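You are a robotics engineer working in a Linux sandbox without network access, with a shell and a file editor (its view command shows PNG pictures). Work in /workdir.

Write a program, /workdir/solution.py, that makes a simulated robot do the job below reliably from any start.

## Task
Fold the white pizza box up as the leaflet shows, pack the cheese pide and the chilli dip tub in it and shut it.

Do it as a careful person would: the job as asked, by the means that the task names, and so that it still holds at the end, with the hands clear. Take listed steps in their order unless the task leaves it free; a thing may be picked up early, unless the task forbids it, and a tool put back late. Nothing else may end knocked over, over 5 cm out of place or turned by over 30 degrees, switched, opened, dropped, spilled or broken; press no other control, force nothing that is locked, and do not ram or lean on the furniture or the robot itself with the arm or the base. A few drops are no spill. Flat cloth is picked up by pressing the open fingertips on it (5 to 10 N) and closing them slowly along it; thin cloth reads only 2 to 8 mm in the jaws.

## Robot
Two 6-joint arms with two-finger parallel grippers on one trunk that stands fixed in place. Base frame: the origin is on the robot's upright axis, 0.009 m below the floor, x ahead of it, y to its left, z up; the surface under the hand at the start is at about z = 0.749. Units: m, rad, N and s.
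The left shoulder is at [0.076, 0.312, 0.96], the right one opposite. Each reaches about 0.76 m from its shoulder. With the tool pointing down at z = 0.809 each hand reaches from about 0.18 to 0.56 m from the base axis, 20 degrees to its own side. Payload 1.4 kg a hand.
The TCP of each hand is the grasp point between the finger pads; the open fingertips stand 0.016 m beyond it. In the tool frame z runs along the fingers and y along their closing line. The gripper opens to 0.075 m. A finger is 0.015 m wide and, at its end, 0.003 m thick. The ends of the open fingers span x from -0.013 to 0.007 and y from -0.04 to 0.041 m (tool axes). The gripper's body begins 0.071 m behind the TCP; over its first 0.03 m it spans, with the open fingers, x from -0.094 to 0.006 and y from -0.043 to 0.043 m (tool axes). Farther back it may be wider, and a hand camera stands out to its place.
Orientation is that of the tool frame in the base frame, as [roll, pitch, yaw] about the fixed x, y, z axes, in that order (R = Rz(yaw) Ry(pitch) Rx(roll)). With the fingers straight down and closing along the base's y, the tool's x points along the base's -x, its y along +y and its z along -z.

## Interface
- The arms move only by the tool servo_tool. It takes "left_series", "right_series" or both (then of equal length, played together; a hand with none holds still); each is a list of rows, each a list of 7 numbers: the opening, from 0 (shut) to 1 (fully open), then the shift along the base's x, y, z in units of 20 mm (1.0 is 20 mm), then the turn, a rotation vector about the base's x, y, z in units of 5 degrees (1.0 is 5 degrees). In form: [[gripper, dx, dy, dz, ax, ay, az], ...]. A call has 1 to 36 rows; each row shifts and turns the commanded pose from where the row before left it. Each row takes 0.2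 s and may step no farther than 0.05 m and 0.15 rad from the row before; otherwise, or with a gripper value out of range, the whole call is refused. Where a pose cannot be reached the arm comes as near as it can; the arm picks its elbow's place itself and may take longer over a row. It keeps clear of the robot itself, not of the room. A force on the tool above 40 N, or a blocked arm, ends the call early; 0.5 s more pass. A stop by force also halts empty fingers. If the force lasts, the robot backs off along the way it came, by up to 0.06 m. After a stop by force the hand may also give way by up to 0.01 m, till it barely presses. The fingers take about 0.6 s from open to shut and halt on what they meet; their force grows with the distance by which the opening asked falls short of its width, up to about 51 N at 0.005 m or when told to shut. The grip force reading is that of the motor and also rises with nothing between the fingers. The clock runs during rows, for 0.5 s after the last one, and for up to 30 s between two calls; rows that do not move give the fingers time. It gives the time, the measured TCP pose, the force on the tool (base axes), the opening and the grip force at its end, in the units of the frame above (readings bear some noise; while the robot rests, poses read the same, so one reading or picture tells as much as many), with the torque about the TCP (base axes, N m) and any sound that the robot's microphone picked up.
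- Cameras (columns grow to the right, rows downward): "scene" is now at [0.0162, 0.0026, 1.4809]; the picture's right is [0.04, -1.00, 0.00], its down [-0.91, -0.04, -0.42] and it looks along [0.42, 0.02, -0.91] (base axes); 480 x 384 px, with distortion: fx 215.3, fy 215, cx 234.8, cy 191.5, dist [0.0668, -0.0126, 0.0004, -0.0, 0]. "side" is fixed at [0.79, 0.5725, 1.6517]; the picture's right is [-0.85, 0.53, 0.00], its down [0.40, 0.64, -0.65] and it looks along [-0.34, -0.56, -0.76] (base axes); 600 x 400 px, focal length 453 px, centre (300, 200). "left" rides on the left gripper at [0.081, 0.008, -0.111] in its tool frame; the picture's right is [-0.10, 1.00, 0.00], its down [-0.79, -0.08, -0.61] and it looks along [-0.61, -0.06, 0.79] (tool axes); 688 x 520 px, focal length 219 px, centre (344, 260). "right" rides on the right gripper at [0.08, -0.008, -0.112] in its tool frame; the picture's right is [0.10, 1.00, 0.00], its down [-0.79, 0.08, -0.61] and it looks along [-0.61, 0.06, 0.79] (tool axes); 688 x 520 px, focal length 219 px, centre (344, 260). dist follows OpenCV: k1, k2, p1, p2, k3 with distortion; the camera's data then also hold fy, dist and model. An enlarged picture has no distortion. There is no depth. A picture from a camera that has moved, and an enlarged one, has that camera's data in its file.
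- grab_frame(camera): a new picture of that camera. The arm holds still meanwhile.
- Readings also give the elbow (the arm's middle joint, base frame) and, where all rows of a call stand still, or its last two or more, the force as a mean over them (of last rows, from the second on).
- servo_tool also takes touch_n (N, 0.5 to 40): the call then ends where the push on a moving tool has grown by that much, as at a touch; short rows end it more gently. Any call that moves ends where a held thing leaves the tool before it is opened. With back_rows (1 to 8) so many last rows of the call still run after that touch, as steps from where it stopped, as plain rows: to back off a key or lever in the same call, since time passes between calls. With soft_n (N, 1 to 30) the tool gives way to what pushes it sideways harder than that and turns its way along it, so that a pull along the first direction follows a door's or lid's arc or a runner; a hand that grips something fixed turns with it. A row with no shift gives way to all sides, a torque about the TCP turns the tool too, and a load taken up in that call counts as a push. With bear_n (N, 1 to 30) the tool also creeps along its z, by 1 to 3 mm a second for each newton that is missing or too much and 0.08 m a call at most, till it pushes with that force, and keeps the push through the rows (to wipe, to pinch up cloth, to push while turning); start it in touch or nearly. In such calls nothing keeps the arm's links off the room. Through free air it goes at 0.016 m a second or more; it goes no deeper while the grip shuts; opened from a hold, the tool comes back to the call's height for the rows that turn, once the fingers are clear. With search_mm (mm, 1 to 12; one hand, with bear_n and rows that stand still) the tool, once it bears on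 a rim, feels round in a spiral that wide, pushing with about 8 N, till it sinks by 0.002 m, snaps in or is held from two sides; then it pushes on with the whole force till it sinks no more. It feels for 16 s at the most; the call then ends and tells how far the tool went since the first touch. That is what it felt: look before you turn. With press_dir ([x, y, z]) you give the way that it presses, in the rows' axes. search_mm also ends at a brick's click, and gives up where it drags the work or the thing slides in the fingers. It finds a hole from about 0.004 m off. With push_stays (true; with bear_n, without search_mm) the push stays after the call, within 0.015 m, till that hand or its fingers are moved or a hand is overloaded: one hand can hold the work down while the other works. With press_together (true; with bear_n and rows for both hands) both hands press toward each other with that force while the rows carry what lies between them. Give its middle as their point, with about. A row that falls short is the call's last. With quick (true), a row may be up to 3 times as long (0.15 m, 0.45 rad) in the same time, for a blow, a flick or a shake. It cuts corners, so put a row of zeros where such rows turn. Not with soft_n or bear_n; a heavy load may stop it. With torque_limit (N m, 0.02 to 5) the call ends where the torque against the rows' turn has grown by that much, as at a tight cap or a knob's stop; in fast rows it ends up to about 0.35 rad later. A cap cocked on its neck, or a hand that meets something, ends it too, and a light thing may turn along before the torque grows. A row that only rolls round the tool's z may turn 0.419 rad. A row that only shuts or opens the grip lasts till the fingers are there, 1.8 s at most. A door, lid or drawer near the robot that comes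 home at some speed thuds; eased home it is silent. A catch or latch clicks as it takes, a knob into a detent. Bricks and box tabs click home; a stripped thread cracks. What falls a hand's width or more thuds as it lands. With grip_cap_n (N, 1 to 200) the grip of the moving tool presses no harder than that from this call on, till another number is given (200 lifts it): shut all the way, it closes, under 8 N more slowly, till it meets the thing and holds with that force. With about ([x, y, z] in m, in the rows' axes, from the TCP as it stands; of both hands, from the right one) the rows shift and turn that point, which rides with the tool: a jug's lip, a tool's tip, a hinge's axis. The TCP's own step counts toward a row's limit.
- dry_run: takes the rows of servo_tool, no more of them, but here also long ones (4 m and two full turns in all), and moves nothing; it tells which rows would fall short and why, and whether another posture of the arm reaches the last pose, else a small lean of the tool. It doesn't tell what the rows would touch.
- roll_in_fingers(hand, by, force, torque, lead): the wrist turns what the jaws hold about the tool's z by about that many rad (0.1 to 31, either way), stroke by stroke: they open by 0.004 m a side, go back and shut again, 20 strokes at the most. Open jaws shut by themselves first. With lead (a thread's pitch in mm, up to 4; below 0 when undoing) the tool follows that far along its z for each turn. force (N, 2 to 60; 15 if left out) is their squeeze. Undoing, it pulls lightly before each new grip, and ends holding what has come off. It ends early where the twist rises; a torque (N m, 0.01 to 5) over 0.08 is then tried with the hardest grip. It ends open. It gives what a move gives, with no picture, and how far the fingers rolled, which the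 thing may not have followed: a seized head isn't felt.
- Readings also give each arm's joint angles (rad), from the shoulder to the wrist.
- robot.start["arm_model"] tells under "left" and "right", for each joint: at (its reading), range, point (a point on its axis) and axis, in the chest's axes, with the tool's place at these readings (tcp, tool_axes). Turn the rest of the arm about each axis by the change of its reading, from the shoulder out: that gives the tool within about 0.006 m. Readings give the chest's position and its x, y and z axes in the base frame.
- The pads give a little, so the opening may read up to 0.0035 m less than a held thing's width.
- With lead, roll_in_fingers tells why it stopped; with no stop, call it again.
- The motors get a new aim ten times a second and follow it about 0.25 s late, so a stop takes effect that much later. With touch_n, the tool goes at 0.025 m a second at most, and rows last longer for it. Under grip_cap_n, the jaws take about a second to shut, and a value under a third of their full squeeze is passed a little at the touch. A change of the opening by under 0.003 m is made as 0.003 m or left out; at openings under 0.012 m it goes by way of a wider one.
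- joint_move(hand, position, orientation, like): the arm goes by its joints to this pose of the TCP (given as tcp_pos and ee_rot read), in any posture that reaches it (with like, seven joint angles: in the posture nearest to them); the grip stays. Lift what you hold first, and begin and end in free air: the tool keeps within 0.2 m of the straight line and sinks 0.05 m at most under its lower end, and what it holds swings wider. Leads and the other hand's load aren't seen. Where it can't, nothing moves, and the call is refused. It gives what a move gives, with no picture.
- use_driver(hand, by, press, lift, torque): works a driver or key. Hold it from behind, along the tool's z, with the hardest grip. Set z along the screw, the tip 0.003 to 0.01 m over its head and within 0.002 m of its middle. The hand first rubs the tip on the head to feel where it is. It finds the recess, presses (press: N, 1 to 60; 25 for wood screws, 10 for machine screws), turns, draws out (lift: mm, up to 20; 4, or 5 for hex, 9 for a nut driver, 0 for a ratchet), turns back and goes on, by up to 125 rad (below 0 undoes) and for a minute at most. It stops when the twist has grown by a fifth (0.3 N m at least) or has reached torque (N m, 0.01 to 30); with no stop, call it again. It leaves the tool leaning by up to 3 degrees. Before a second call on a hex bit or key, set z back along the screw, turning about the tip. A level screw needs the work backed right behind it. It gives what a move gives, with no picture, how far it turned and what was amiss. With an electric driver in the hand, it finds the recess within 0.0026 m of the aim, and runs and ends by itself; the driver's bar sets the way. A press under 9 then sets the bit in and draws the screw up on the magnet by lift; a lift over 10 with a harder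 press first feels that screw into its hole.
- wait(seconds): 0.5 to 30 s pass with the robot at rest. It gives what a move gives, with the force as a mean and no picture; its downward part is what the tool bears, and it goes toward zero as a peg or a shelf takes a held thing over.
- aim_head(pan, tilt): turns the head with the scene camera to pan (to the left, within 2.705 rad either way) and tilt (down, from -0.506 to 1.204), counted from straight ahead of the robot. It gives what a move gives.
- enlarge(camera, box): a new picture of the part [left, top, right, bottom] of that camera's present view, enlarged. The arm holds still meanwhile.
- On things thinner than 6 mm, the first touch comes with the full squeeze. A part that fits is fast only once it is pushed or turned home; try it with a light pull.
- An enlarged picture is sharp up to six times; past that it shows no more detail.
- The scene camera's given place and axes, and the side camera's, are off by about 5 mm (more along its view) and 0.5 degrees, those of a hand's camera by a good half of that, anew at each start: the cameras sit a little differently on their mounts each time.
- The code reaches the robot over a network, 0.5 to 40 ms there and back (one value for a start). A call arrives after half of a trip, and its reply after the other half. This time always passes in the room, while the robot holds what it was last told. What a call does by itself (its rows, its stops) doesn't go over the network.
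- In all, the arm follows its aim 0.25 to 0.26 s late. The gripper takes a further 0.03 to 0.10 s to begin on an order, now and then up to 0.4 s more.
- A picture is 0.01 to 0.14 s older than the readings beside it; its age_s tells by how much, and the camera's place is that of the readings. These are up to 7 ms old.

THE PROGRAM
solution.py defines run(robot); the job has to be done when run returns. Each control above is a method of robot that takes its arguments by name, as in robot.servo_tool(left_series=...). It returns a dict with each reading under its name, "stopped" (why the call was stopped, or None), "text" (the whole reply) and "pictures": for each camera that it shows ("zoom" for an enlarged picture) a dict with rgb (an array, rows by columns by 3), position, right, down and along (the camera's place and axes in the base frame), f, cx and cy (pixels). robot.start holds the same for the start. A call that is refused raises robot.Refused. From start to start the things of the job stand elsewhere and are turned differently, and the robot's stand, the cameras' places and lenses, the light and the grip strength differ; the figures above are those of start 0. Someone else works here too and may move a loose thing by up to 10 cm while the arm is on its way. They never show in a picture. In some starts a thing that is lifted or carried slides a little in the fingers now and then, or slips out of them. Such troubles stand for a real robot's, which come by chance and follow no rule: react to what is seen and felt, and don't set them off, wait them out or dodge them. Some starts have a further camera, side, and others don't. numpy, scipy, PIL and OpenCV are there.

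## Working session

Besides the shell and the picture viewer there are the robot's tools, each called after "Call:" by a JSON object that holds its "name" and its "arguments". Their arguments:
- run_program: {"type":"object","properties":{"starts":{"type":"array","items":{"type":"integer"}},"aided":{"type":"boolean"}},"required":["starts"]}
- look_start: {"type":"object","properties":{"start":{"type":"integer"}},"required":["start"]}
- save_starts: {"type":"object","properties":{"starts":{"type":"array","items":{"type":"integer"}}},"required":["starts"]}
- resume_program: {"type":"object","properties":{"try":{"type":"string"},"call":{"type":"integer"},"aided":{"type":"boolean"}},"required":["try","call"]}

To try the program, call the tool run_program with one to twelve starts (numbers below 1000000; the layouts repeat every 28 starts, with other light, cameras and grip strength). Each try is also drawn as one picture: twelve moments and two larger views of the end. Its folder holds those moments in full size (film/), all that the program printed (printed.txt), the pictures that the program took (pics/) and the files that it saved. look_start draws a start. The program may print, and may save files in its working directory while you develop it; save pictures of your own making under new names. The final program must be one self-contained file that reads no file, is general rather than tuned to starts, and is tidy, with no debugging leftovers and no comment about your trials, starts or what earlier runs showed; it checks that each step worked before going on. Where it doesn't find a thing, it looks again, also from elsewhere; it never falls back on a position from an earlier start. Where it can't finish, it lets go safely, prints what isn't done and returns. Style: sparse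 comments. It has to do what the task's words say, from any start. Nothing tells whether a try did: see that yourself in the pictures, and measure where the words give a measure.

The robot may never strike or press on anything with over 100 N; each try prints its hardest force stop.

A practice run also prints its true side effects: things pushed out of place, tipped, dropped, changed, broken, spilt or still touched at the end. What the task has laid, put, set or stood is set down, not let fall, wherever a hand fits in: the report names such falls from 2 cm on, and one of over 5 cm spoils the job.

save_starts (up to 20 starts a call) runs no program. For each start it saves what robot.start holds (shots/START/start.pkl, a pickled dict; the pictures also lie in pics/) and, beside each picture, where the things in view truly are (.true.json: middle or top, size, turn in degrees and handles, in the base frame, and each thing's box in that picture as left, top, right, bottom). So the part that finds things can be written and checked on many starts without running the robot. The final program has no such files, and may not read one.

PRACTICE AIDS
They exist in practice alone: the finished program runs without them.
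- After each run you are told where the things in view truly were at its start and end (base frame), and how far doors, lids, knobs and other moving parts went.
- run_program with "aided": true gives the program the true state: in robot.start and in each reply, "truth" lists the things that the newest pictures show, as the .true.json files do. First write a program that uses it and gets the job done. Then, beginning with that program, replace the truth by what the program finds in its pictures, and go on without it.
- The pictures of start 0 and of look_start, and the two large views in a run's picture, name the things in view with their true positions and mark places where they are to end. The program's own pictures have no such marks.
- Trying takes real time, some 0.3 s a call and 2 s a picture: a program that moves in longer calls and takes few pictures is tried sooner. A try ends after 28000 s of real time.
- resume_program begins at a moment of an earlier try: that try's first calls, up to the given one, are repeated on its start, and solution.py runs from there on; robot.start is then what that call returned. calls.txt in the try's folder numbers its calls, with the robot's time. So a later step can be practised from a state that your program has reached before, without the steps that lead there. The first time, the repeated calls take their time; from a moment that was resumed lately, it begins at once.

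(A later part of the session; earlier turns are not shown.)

View /workdir/pics/m0.png

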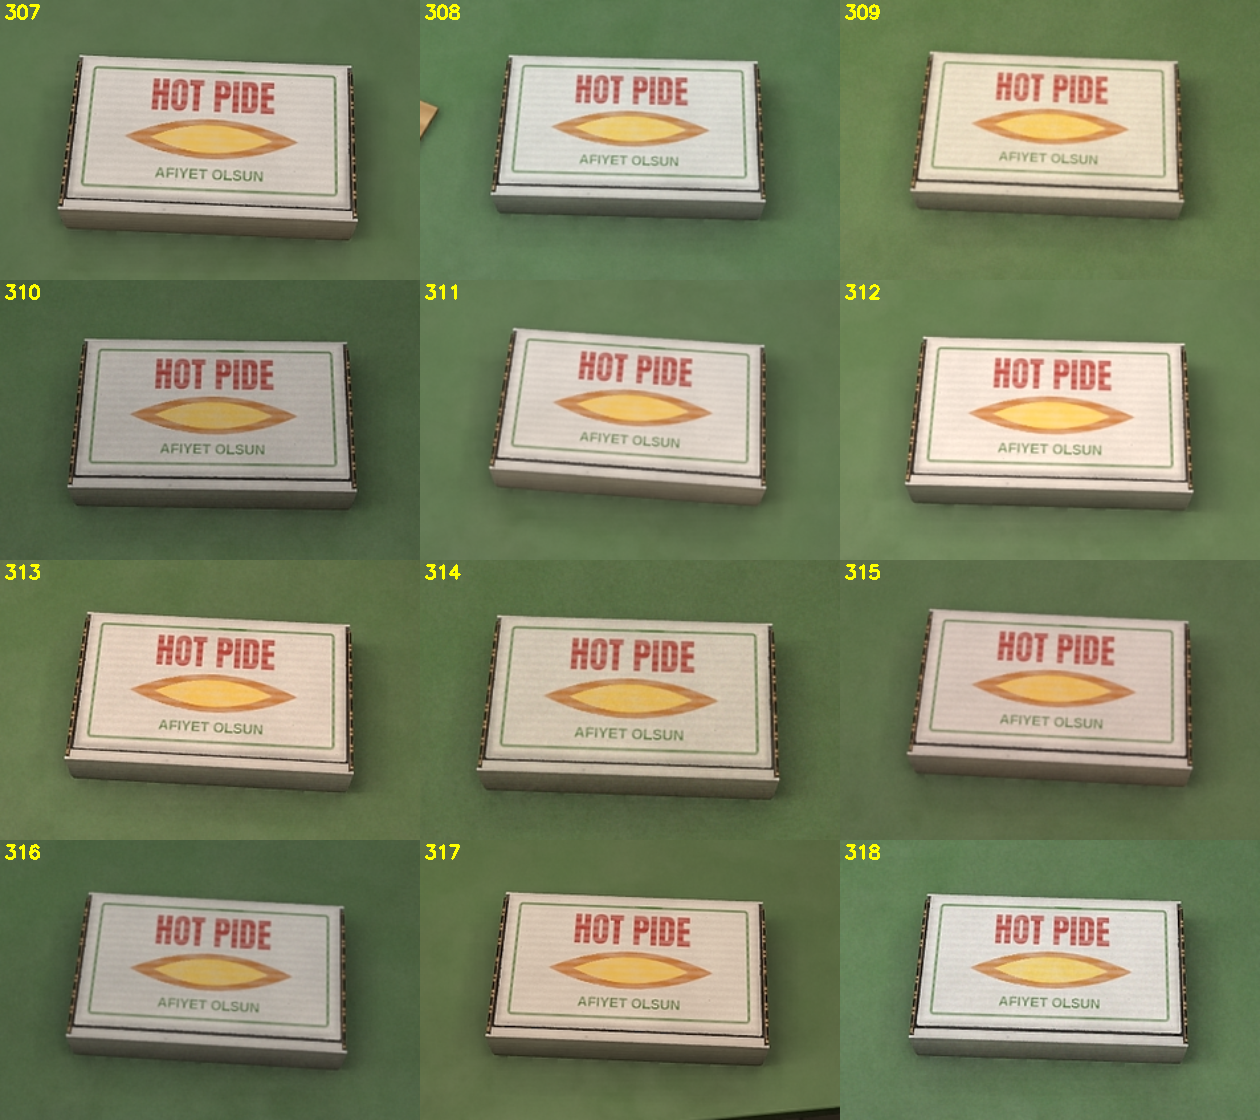

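```bash
cd /workdir && head -50 runs/088_start311/calls.txt | cut -c1-200; ls runs/088_start311/pics | head -60; sed -n '/^OPEN = 75/,$p' solution.py | head -c 20000
```

```text
1 5.3 s servo_tool
2 6.6 s aim_head
3 6.7 s grab_frame
4 7.2 s enlarge
5 11.4 s servo_tool
6 12.5 s wait
7 12.5 s grab_frame
8 15.1 s servo_tool
9 16.2 s wait
10 16.2 s grab_frame
11 19.0 s servo_tool
12 20.1 s wait
13 20.1 s grab_frame
14 25.2 s servo_tool
15 26.2 s wait
16 26.2 s grab_frame
17 28.3 s servo_tool
18 29.3 s wait
19 29.4 s grab_frame
20 31.9 s servo_tool
21 32.9 s wait
22 32.9 s grab_frame
23 36.6 s servo_tool
24 37.6 s wait
25 37.7 s grab_frame
26 43.2 s servo_tool
27 44.2 s wait
28 44.2 s grab_frame
29 46.4 s servo_tool
30 47.4 s wait
31 47.5 s grab_frame
32 51.4 s servo_tool
33 52.5 s wait
34 52.5 s grab_frame
35 56.7 s servo_tool
36 61.4 s servo_tool
37 62.5 s wait
38 62.5 s grab_frame
39 65.1 s servo_tool
40 66.2 s wait
41 66.2 s grab_frame
42 69.1 s servo_tool
43 70.1 s wait
44 70.2 s grab_frame
45 75.2 s servo_tool
46 76.2 s wait
47 76.3 s grab_frame
48 78.9 s servo_tool
49 80.0 s wait
50 80.0 s grab_frame
000_left.json
000_left.png
000_right.json
000_right.png
000_scene.json
000_scene.png
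000_side.json
000_side.png
004_scene.json
004_scene.png
005_zoom.json
005_zoom.png
009_left.json
009_left.png
012_left.json
012_left.png
016_left.json
016_left.png
020_left.json
020_left.png
023_left.json
023_left.png
027_left.json
027_left.png
031_left.json
031_left.png
035_left.json
035_left.png
038_left.json
038_left.png
042_left.json
042_left.png
048_right.json
048_right.png
051_right.json
051_right.png
055_right.json
055_right.png
059_right.json
059_right.png
062_right.json
062_right.png
066_right.json
066_right.png
070_right.json
070_right.png
074_right.json
074_right.png
077_right.json
077_right.png
081_right.json
081_right.png
084_scene.json
084_scene.png
085_zoom.json
085_zoom.png
089_right.json
089_right.png
099_zoom.json
099_zoom.png
OPEN = 75
FINGERTIP = 0.016
STIFFNESS = np.array([80, 80, 80, 10, 10, 10.0])
FLEX = 0.001 * np.array([1, 1, 1.5, 9, 13, 13])
Row = namedtuple("Row", "part point rotation gap force edge")


def attitude(spin=0, out=0, back=0, yaw=0):
    """The right hand's rotation: fingers down, camera to the front; spun, leant to the front and outward, yawed."""
    down = np.array([[0, -1, 0], [-1, 0, 0], [0, 0, -1.0]])
    return turn(EZ * rad(yaw)) @ turn(EY * rad(out)) @ turn(EX * rad(back)) @ turn(EZ * rad(spin)) @ down


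class Path:
    """The way of a fingertip (finger 1 or -1) or of the middle between both (0), in mm from an origin.

    It is written for the box's right side and mirrored for its left."""

    def __init__(self, hand, origin, finger=0, side=None, rows=()):
        self.hand, self.origin, self.finger, self.side = hand, origin, finger, side or hand.side
        self.rows, self.axes = list(rows), origin[:3, :3] * [self.side, 1, 1]

    def to(self, point=None, rotation=None, gap=None, force=None, edge=None, part=None, speed=80):
        goal = Row(part, point, rotation, gap, force, edge)
        last = self.rows[-1] if self.rows else Row("start", point, rotation, gap, (0, 0, 0), edge or 0)
        goal = Row(*(a if b is None else b for a, b in zip(last, goal)))
        spin = rotvec(goal.rotation @ last.rotation.T)
        way = max(norm(np.subtract(goal.point, last.point)), 100 * norm(spin), abs(goal.gap - last.gap) / 2)
        count = int(np.ceil(max(way / (0.2 * speed), norm(np.subtract(goal.force, last.force)) / 5, 1)))
        for t in np.arange(1, count + 1) / count:
            point, gap, force, edge = (np.multiply(last[i], 1 - t) + np.multiply(goal[i], t) for i in (1, 3, 4, 5))
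            self.rows.append(Row(goal.part, point, turn(t * spin) @ last.rotation, gap, force, edge))
        return self

    def pick(self, rows):
        return Path(self.hand, self.origin, self.finger, self.side, rows)

    def __getitem__(self, part):
        return self.pick([row for row in self.rows if row.part == part])

    def undoing(self, *parts):
        return self.pick([row for row in self.rows[::-1] if row.part in parts])

    def solve(self):
        """For each row: joint angles, their offsets that give the force, the opening, and the margin of reach."""
        _, points, rotations, gaps, forces, edges = map(np.array, zip(*self.rows))
        points = self.origin[:3, 3] + MM * points @ self.axes.T
        rotations = self.axes @ rotations * [1, self.side, 1]
        tips = np.c_[MM * edges, -self.side * self.finger * MM * gaps / 2, np.full(len(gaps), FINGERTIP)]
        q, margin = self.hand.joints_for(frame(rotations, points) @ frame(np.eye(3), -tips))
        tool, pivots, joint_axes = self.hand.chain(q)
        push = dot(np.cross(joint_axes, apply(tool, tips)[:, None] - pivots), (forces @ self.axes.T)[:, None])
        push *= 1 / STIFFNESS + FLEX
        return q, push, MM * gaps, np.minimum(margin, self.hand.solve(self.hand.chain(q + push)[0])[1])


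class Hand(Arm):
    """An arm with its present readings and orders."""

    def __init__(self, start, name):
        super().__init__(start, name)
        self.read(start)
        self.aim, self.opening, self.trim = self.q, self.gap, np.zeros(6)
        self.astray, self.gains = False, (1, 1, 1)
        self.mount = inverse(self.chain(self.q)[0]) @ View(start["pictures"][name]).given
        self.home = self.solve(frame(attitude(-90 - 50 * self.side), self.shoulder + mm(150, -210 * self.side, 20)))[0]

    def read(self, reply):
        rotation = Rotation.from_euler("xyz", reply[self.name + "_ee_rot"]).as_matrix()
        self.q = self.solve(frame(rotation, reply[self.name + "_tcp_pos"]))[0]
        self.gap, self.squeeze = reply[self.name + "_finger_gap"], reply[self.name + "_finger_force"]

    def bent(self):
        return self.q - FLEX * STIFFNESS * (self.aim - self.q)

    def pose(self):
        return self.true_pose(self.bent())

    def tip(self):
        return apply(self.pose(), FINGERTIP * EZ)

    def force(self):
        """The push of the fingertips, from how far each joint trails its aim."""
        tool, pivots, axes = self.chain(self.q)
        friction = np.array([0.7, 1.2, 1.2, 0.12, 0.1, 0.06])
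        levers = np.cross(axes, apply(tool, FINGERTIP * EZ) - pivots) / friction[:, None]
        return np.linalg.lstsq(levers, STIFFNESS * (self.aim - self.q) / friction, rcond=None)[0]

    def check_card(self):
        if self.gap < 0.0008:
            raise Failed("the card is not in the %s hand" % self.name)

    def rows_to(self, aims, gaps):
        poses = self.chain(np.r_[[self.aim], aims])[0]
        steps = difference(poses[1:], poses[:-1]) / np.repeat([0.02, rad(5)], 3)
        return np.c_[np.clip(gaps / (MM * OPEN), 0, 1), steps]


def off_trunk(hand, q, gaps):
    """How far the arm keeps from the plate that it stands on, both truly and as its motors read it."""
    centres, radii, _ = hand.balls(q, gaps)
    as_read = apply((hand.chain(q)[0] @ inverse(hand.true_pose(q)))[:, None], centres)
    beyond = np.maximum(np.r_[centres + mm(12, 0, 0), as_read] - hand.shoulder - mm(90, 0, -75), 0)
    return np.hypot(beyond[..., 0], beyond[..., 2]) - radii - 0.016


class Room:
    """What the arms have to keep clear of."""

    def __init__(self, table, points, arms=()):
        self.table, self.tree = table, cKDTree(points)
        self.arms = [(cKDTree(c[:, r == size].reshape(-1, 3)), size) for c, r, _ in arms for size in np.unique(r)]

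    def slack(self, hand, q, gaps, touching=0.0):
        """The least room to spare on the way through these postures; so much of the fingers' ends may touch things."""
        states = np.c_[q, gaps]
        way = np.r_[0, np.cumsum(norm(np.diff(states, axis=0) * [0.45, 0.35, 0.3, 0.2, 0.15, 0.1, 0.5], axis=1) + 1e-6)]
        states = between(states, way, np.r_[way[::-2], np.arange(0, way[-1], 0.015)])
        q, gaps = states[:, :6], states[:, 6]
        centres, radii, heights = hand.balls(q, gaps)
        body = heights > touching
        near = np.minimum(self.tree.query(centres[:, body], distance_upper_bound=0.07)[0], centres[:, body, 2] - self.table)
        slacks = [near - radii[body] - 0.002, off_trunk(hand, q, gaps)]
        slacks += [tree.query(centres, distance_upper_bound=0.1)[0] - radii - size - 0.024 for tree, size in self.arms]
        return min(s.min() for s in slacks)

    def best(self, paths, touching=0.02, enough=0.006, part=None):
        """The first of these paths that leaves enough room (in one part, if named), or else the roomiest."""
        best, most = None, -0.003
        for path in paths:
            q, push, gaps, margin = (path[part] if part else path).solve()
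            slack = 0.1 * (margin.min() - 0.06)
            if slack > most:
                slack = min(slack, off_trunk(path.hand, q + push, gaps).min(), self.slack(path.hand, q, gaps, touching))
            if slack > most:
                best, most = path, slack
            if slack >= enough:
                break
        if best is None:
            raise Failed("no way for the hand within reach")
        return best


def sweep(path):
    q, push, gaps, _ = path.pick(path.rows[::-2]).solve()
    return path.hand.balls(np.r_[q, q + push], np.r_[gaps, gaps])


def padded(rows, count):
    return rows[np.minimum(np.arange(count), len(rows) - 1)]


class Rig:
    """Moves both arms."""

    def __init__(self, robot):
        self.robot = robot
        self.left, self.right = self.hands = [Hand(robot.start, name) for name in ("left", "right")]
        self.clicks = 0

    def other(self, hand):
        return self.left if hand is self.right else self.right

    def call(self, tool, **arguments):
        reply = getattr(self.robot, tool)(**arguments)
        for hand in self.hands:
            hand.read(reply)
        self.clicks += "".join(re.findall(r"heard:.*", reply["text"])).count("click")
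        return reply

    def send(self, orders, **options):
        """Play joint aims and openings, given for each hand that moves."""
        count = max(len(aims) for aims, _ in orders.values())
        orders = {hand: np.c_[np.r_[[hand.aim], padded(aims, count)], np.r_[hand.opening, padded(gaps, count)]]
                  for hand, (aims, gaps) in orders.items()}
        rows = np.array([hand.rows_to(o[1:, :6], o[1:, 6]) for hand, o in orders.items()])
        splits = 1 + np.maximum(norm(rows[..., 1:4], axis=-1) / 2.3, norm(rows[..., 4:], axis=-1) / 1.6).max(0) // 1
        times = np.concatenate([i + np.arange(1, n + 1) / n for i, n in enumerate(splits)])
        for chunk in np.array_split(times, -(-len(times) // 36)):
            parts = {hand: between(o, range(count + 1), chunk) for hand, o in orders.items()}
            series = {hand.name + "_series": hand.rows_to(p[:, :6], p[:, 6]).tolist() for hand, p in parts.items()}
            reply = self.call("servo_tool", **series, **options)
            for hand, part in parts.items():
                hand.aim, hand.opening = part[-1, :6], part[-1, 6]
            if reply["stopped"] or "out of reach" in reply["text"]:
                rest = {hand: (np.array([hand.aim]), np.array([hand.opening])) for hand in self.hands}
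                for hand in self.hands if reply["stopped"] else parts:
                    hand.aim = hand.q
                slip = re.search(r"row (\d+).*held thing left", reply["stopped"] or "")
                if not slip:
                    for hand in parts:
                        hand.trim, hand.astray = np.zeros(6), True
                    raise Failed("the arm stopped short: %s" % (reply["stopped"] or "out of reach"))
                first = int(np.ceil(chunk[min(int(slip[1]), len(chunk)) - 1]))
                return self.send({**rest, **{hand: (o[first:, :6], o[first:, 6]) for hand, o in orders.items()}})

    def play(self, *paths, leeway=0.022, **options):
        """Play paths together, and check that the hands get there; they may trail where they fold or drag."""
        orders, goals = {}, {}
        for path in paths:
            hand, (q, push, gaps, _) = path.hand, path.solve()
            orders[hand] = (q + push + np.outer(0.5 ** np.arange(1, len(q) + 1), hand.trim), gaps)
            goals[path], hand.trim = apply(hand.true_pose(q[-1]), FINGERTIP * EZ), np.zeros(6)
        self.send(orders, **options)
        for path, goal in goals.items():
            if norm(path.hand.tip() - goal) > (0.05 if path.rows[-1].part in ("fold", "drag") else leeway):
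                raise Failed("the %s hand is held up" % path.hand.name)

    def clamp(self, hand, thickness):
        """Pinch card with the whole force; fingers that halt short of its thickness open a little and shut again."""
        for attempt in range(8):
            for gap in [hand.gap + 0.004, 0] if attempt else [0]:
                self.send({hand: (np.array([hand.aim]), np.array([gap]))}, grip_cap_n=200)
            if hand.squeeze > 36 - 2 * attempt and hand.gap < thickness:
                break
        hand.check_card()

    def follow(self, path, most):
        """Play row by row, pushing harder (up to so many newtons) while the hand lags. Tells if it got to the end."""
        hand, (q, push, gaps, _) = path.hand, path.solve()
        i = stalls = extra = 0
        while i < len(q) and stalls < 8:
            force = path.axes @ path.rows[i].force
            extra = np.clip(extra, -norm(force), most - norm(force))
            hand.trim = push[i] * extra / norm(force)
            self.send({hand: (np.clip([q[i] + push[i] + hand.trim], *(hand.limits + [0.02, -0.02]).T), gaps[[i]])})
            lag = (apply(hand.true_pose(q[i]), FINGERTIP * EZ) - hand.tip()) @ unit(force) / MM
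            extra += np.clip((0.35 + 0.15 * stalls) * lag, -3, 3)
            i, stalls = (i + 1, 0) if lag < (1.5 if i < len(q) - 1 else 0.8) else (i, stalls + 1)
        return i >= len(q) - 1

    def route(self, hand, goal, gap, room):
        """Joint aims from where the hand is to a posture, over the things in the room."""
        def raised(q, rise, retreat):
            T = hand.chain(q)[0]
            inward = unit((hand.shoulder - T[:3, 3]) * [1, 1, 0])
            for back in np.arange(retreat, 0.2, 0.02):
                via, margin = hand.solve(nudged(T, np.r_[rise * EZ + back * inward, 0, 0, 0]))
                if rise and margin > 0.04:
                    return via
            return q

        best, most = None, -np.inf
        for rise, retreat in product((0, 0.04, 0.08, 0.13, 0.2), (0, 0.06)):
            ends = [q if norm(q - hand.home) < 0.1 else raised(q, rise, retreat) for q in (hand.aim, goal)]
            corners = [hand.aim, *ends, goal]
            legs = [np.linspace(a, b, 1 + int(np.ceil(abs((b - a) * [12, 12, 12, 9, 9, 7.5]).max())))[1:]
                    for a, b in zip(corners, corners[1:])]
            aims = np.vstack(legs + [goal])
            slack = room.slack(hand, aims, np.full(len(aims), max(gap, hand.opening)))
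            if slack > most + 0.002:
                best, most = aims, slack
            if slack > 0.012:
                break
        return best

    def travel(self, room, *paths, **options):
        """Bring each hand to where its path starts."""
        orders = {}
        for path in paths:
            q, _, gaps, _ = path["start"].solve()
            aims = self.route(path.hand, q[0], gaps[0], room)
            orders[path.hand] = (aims, np.linspace(path.hand.opening, gaps[0], len(aims) + 1)[1:])
        self.send(orders, **options)

    def park(self, room, *hands):
        away = [hand for hand in hands or self.hands if norm(hand.aim - hand.home) > 0.01]
        if away:
            self.send({hand: (self.route(hand, hand.home, 0, room), np.array([hand.opening])) for hand in away})
        for hand in away:
            if hand.astray:
                T = hand.chain(hand.home)[0]
                self.call("joint_move", hand=hand.name, position=T[:3, 3].tolist(),
                          orientation=Rotation.from_matrix(T[:3, :3]).as_euler("xyz").tolist())
                hand.astray = False


Thing = namedtuple("Thing", "name find foot height size grip")
TUB = Thing("tub", find_tub, 0.0, 0.032, (0.025, 0.025), 8)
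PIDE = Thing("pide", find_pide, 0.005, 0.017, (0.095, 0.027), 4.5)
BLANK_MIDDLE = mm(0, 54, 0)


class Bench(Rig):
    """Keeps track of the things on the table."""

    def __init__(self, robot):
        super().__init__(robot)
        self.table = self.left.shoulder[2] - 0.22
        self.correction, self.gains = np.eye(4), (1, 1, 1)
        self.box = self.wide = None
        self.places = {}
        self.clutter = np.zeros((1, 3))

    def room(self, *paths, without=(), extra=()):
        points = [self.clutter, *extra]
        if self.box and "base" not in without:
            points.append(self.box.cloud(without))
        for thing, pose in self.places.items():
            if thing.name not in without:
                points.append(apply(pose, heading(np.arange(0, 6.2, 0.15)) * (*thing.size, 0) + thing.height * EZ))
        return Room(self.table, np.vstack(points), [sweep(path) for path in paths])

    def scene(self):
        self.wide = View(self.robot.grab_frame(camera="scene")["pictures"]["scene"], self.correction, self.gains)
        return self.wide

    def close_up(self, points, border=12):
        pixels = self.wide.project(points)
        size = self.wide.white.shape[::-1]
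        corners = np.clip([pixels.min(0) - border, pixels.max(0) + border], 0, size).astype(int)
        reply = self.robot.enlarge(camera="scene", box=corners.ravel().tolist())
        return View(reply["pictures"]["zoom"], self.correction, self.gains)

    def hand_view(self, hand):
        self.call("wait", seconds=0.5)
        view = View(self.robot.grab_frame(camera=hand.name)["pictures"][hand.name], gains=hand.gains)
        view.pose = hand.true_pose(hand.q) @ hand.mount @ twist(hand.errors[16:])
        return view

    def first_look(self):
        """Find the flat blank, which then serves as the gauge for the table and the head's camera."""
        self.park(self.room())
        for pan in (0, 0.3, -0.3):
            self.call("aim_head", pan=pan, tilt=1.1)
            view = self.scene()
            fit = fit_box(view, find_blank(view, self.table), [0.02] * 3 + [0, 0, 0.1], reaches=(4, 3, 2, 2))
            if fit.count > 220:
                break
        else:
            raise Failed("the flat box is not in sight")
        self.gains = white_balance(view, fit.box)
        seen = fit_box(self.close_up(fit.box.cloud()), fit.box, [0.01] * 3 + [0.008, 0.008, 0.03]).box
        self.box = Box(level(seen.centre, seen.yaw))
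        self.correction = self.box.pose @ inverse(seen.pose)
        self.table = self.box.centre[2]

    def look(self, **ranges):
        """With the hands away, find the box again, and the angles of the panels named."""
        self.park(self.room())
        box, fits = self.box, []
        for span in (0, 0.07, 0.14):
            if span:
                box = best_move(self.scene(), self.box, slides(self.box, span, 23), 0.008)
            view = self.close_up(np.r_[box.cloud(), box.folded({name: ends[0] for name, ends in ranges.items()}).cloud()])
            fits.append(find_box(view, box, ranges))
            if fits[-1].share > 0.62:
                break
        fit = max(fits, key=lambda fit: fit.share)
        if fit.share < 0.42:
            raise Failed("the box is not in sight")
        self.box = fit.box
        return self.box

    def spot(self, thing, view, near):
        """The pose of a thing's foot, if the view shows it near a point."""
        foot = np.r_[near[:2], self.table + thing.foot]
        pose = thing.find(Plan(view, foot + thing.height * EZ, 0.12 + thing.size[0], 0.0015))
        return None if pose is None else pose @ level(-thing.height * EZ, 0.0)

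    def search(self, thing):
        """Sightings of a thing: from the head, and then from the hands, held over the table."""
        top = self.table + thing.foot + thing.height
        plan = whole_table(self.scene(), top)
        for _ in range(4):
            guess = thing.find(plan)
            if guess is not None:
                yield self.spot(thing, self.close_up(apply(guess, 0.13 * heading(np.arange(8.0)))), guess[:3, 3])
                plan.rgb[norm(plan.points - guess[:3, 3], axis=-1) < 0.015] = 0
        for (x, y), hand in product(((330, 380), (300, 520), (100, 400)), self.hands):
            room, origin = self.room(), level(top * EZ, rad(-90))
            self.travel(room, room.best(Path(hand, origin).to((x, y, 210), attitude(0, 0, back), OPEN) for back in (0, 15, 30)))
            view, below = self.hand_view(hand), hand.tip()
            self.park(room)
            yield self.spot(thing, view, below)

    def locate(self, thing):
        self.park(self.room())
        for pose in self.search(thing):
            if pose is not None:
                self.places[thing] = pose
                return pose
        raise Failed("the %s is not in sight" % thing.name)

    def survey(self):
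        """Map the free table and what stands on it, but for the box and the tub."""
        tub, view = apply(self.locate(TUB), TUB.height / 2 * EZ), self.wide
        self.plan = plan = whole_table(view, self.table)
        flat = plan.points.reshape(-1, 3)
        card = np.isfinite(self.box.depths(view.eye, flat).min(0)).reshape(plan.green.shape)
        free = (plan.green > 0.5) | (plan.distance_to(card) < 0.012)
        free |= norm(np.cross(unit(plan.points - view.eye), tub - view.eye), axis=-1) < 0.042
        free = cv2.medianBlur(free.astype(np.uint8), 5)
        labels = cv2.connectedComponents(free)[1]
        cloth = (labels == plan.at(labels, self.box.centre)) & (plan.distance_to(plan.green > 0.5) < -0.005)
        hull = cv2.convexHull(cv2.findNonZero(cloth.astype(np.uint8)))
        self.overhang = plan.distance_t
```

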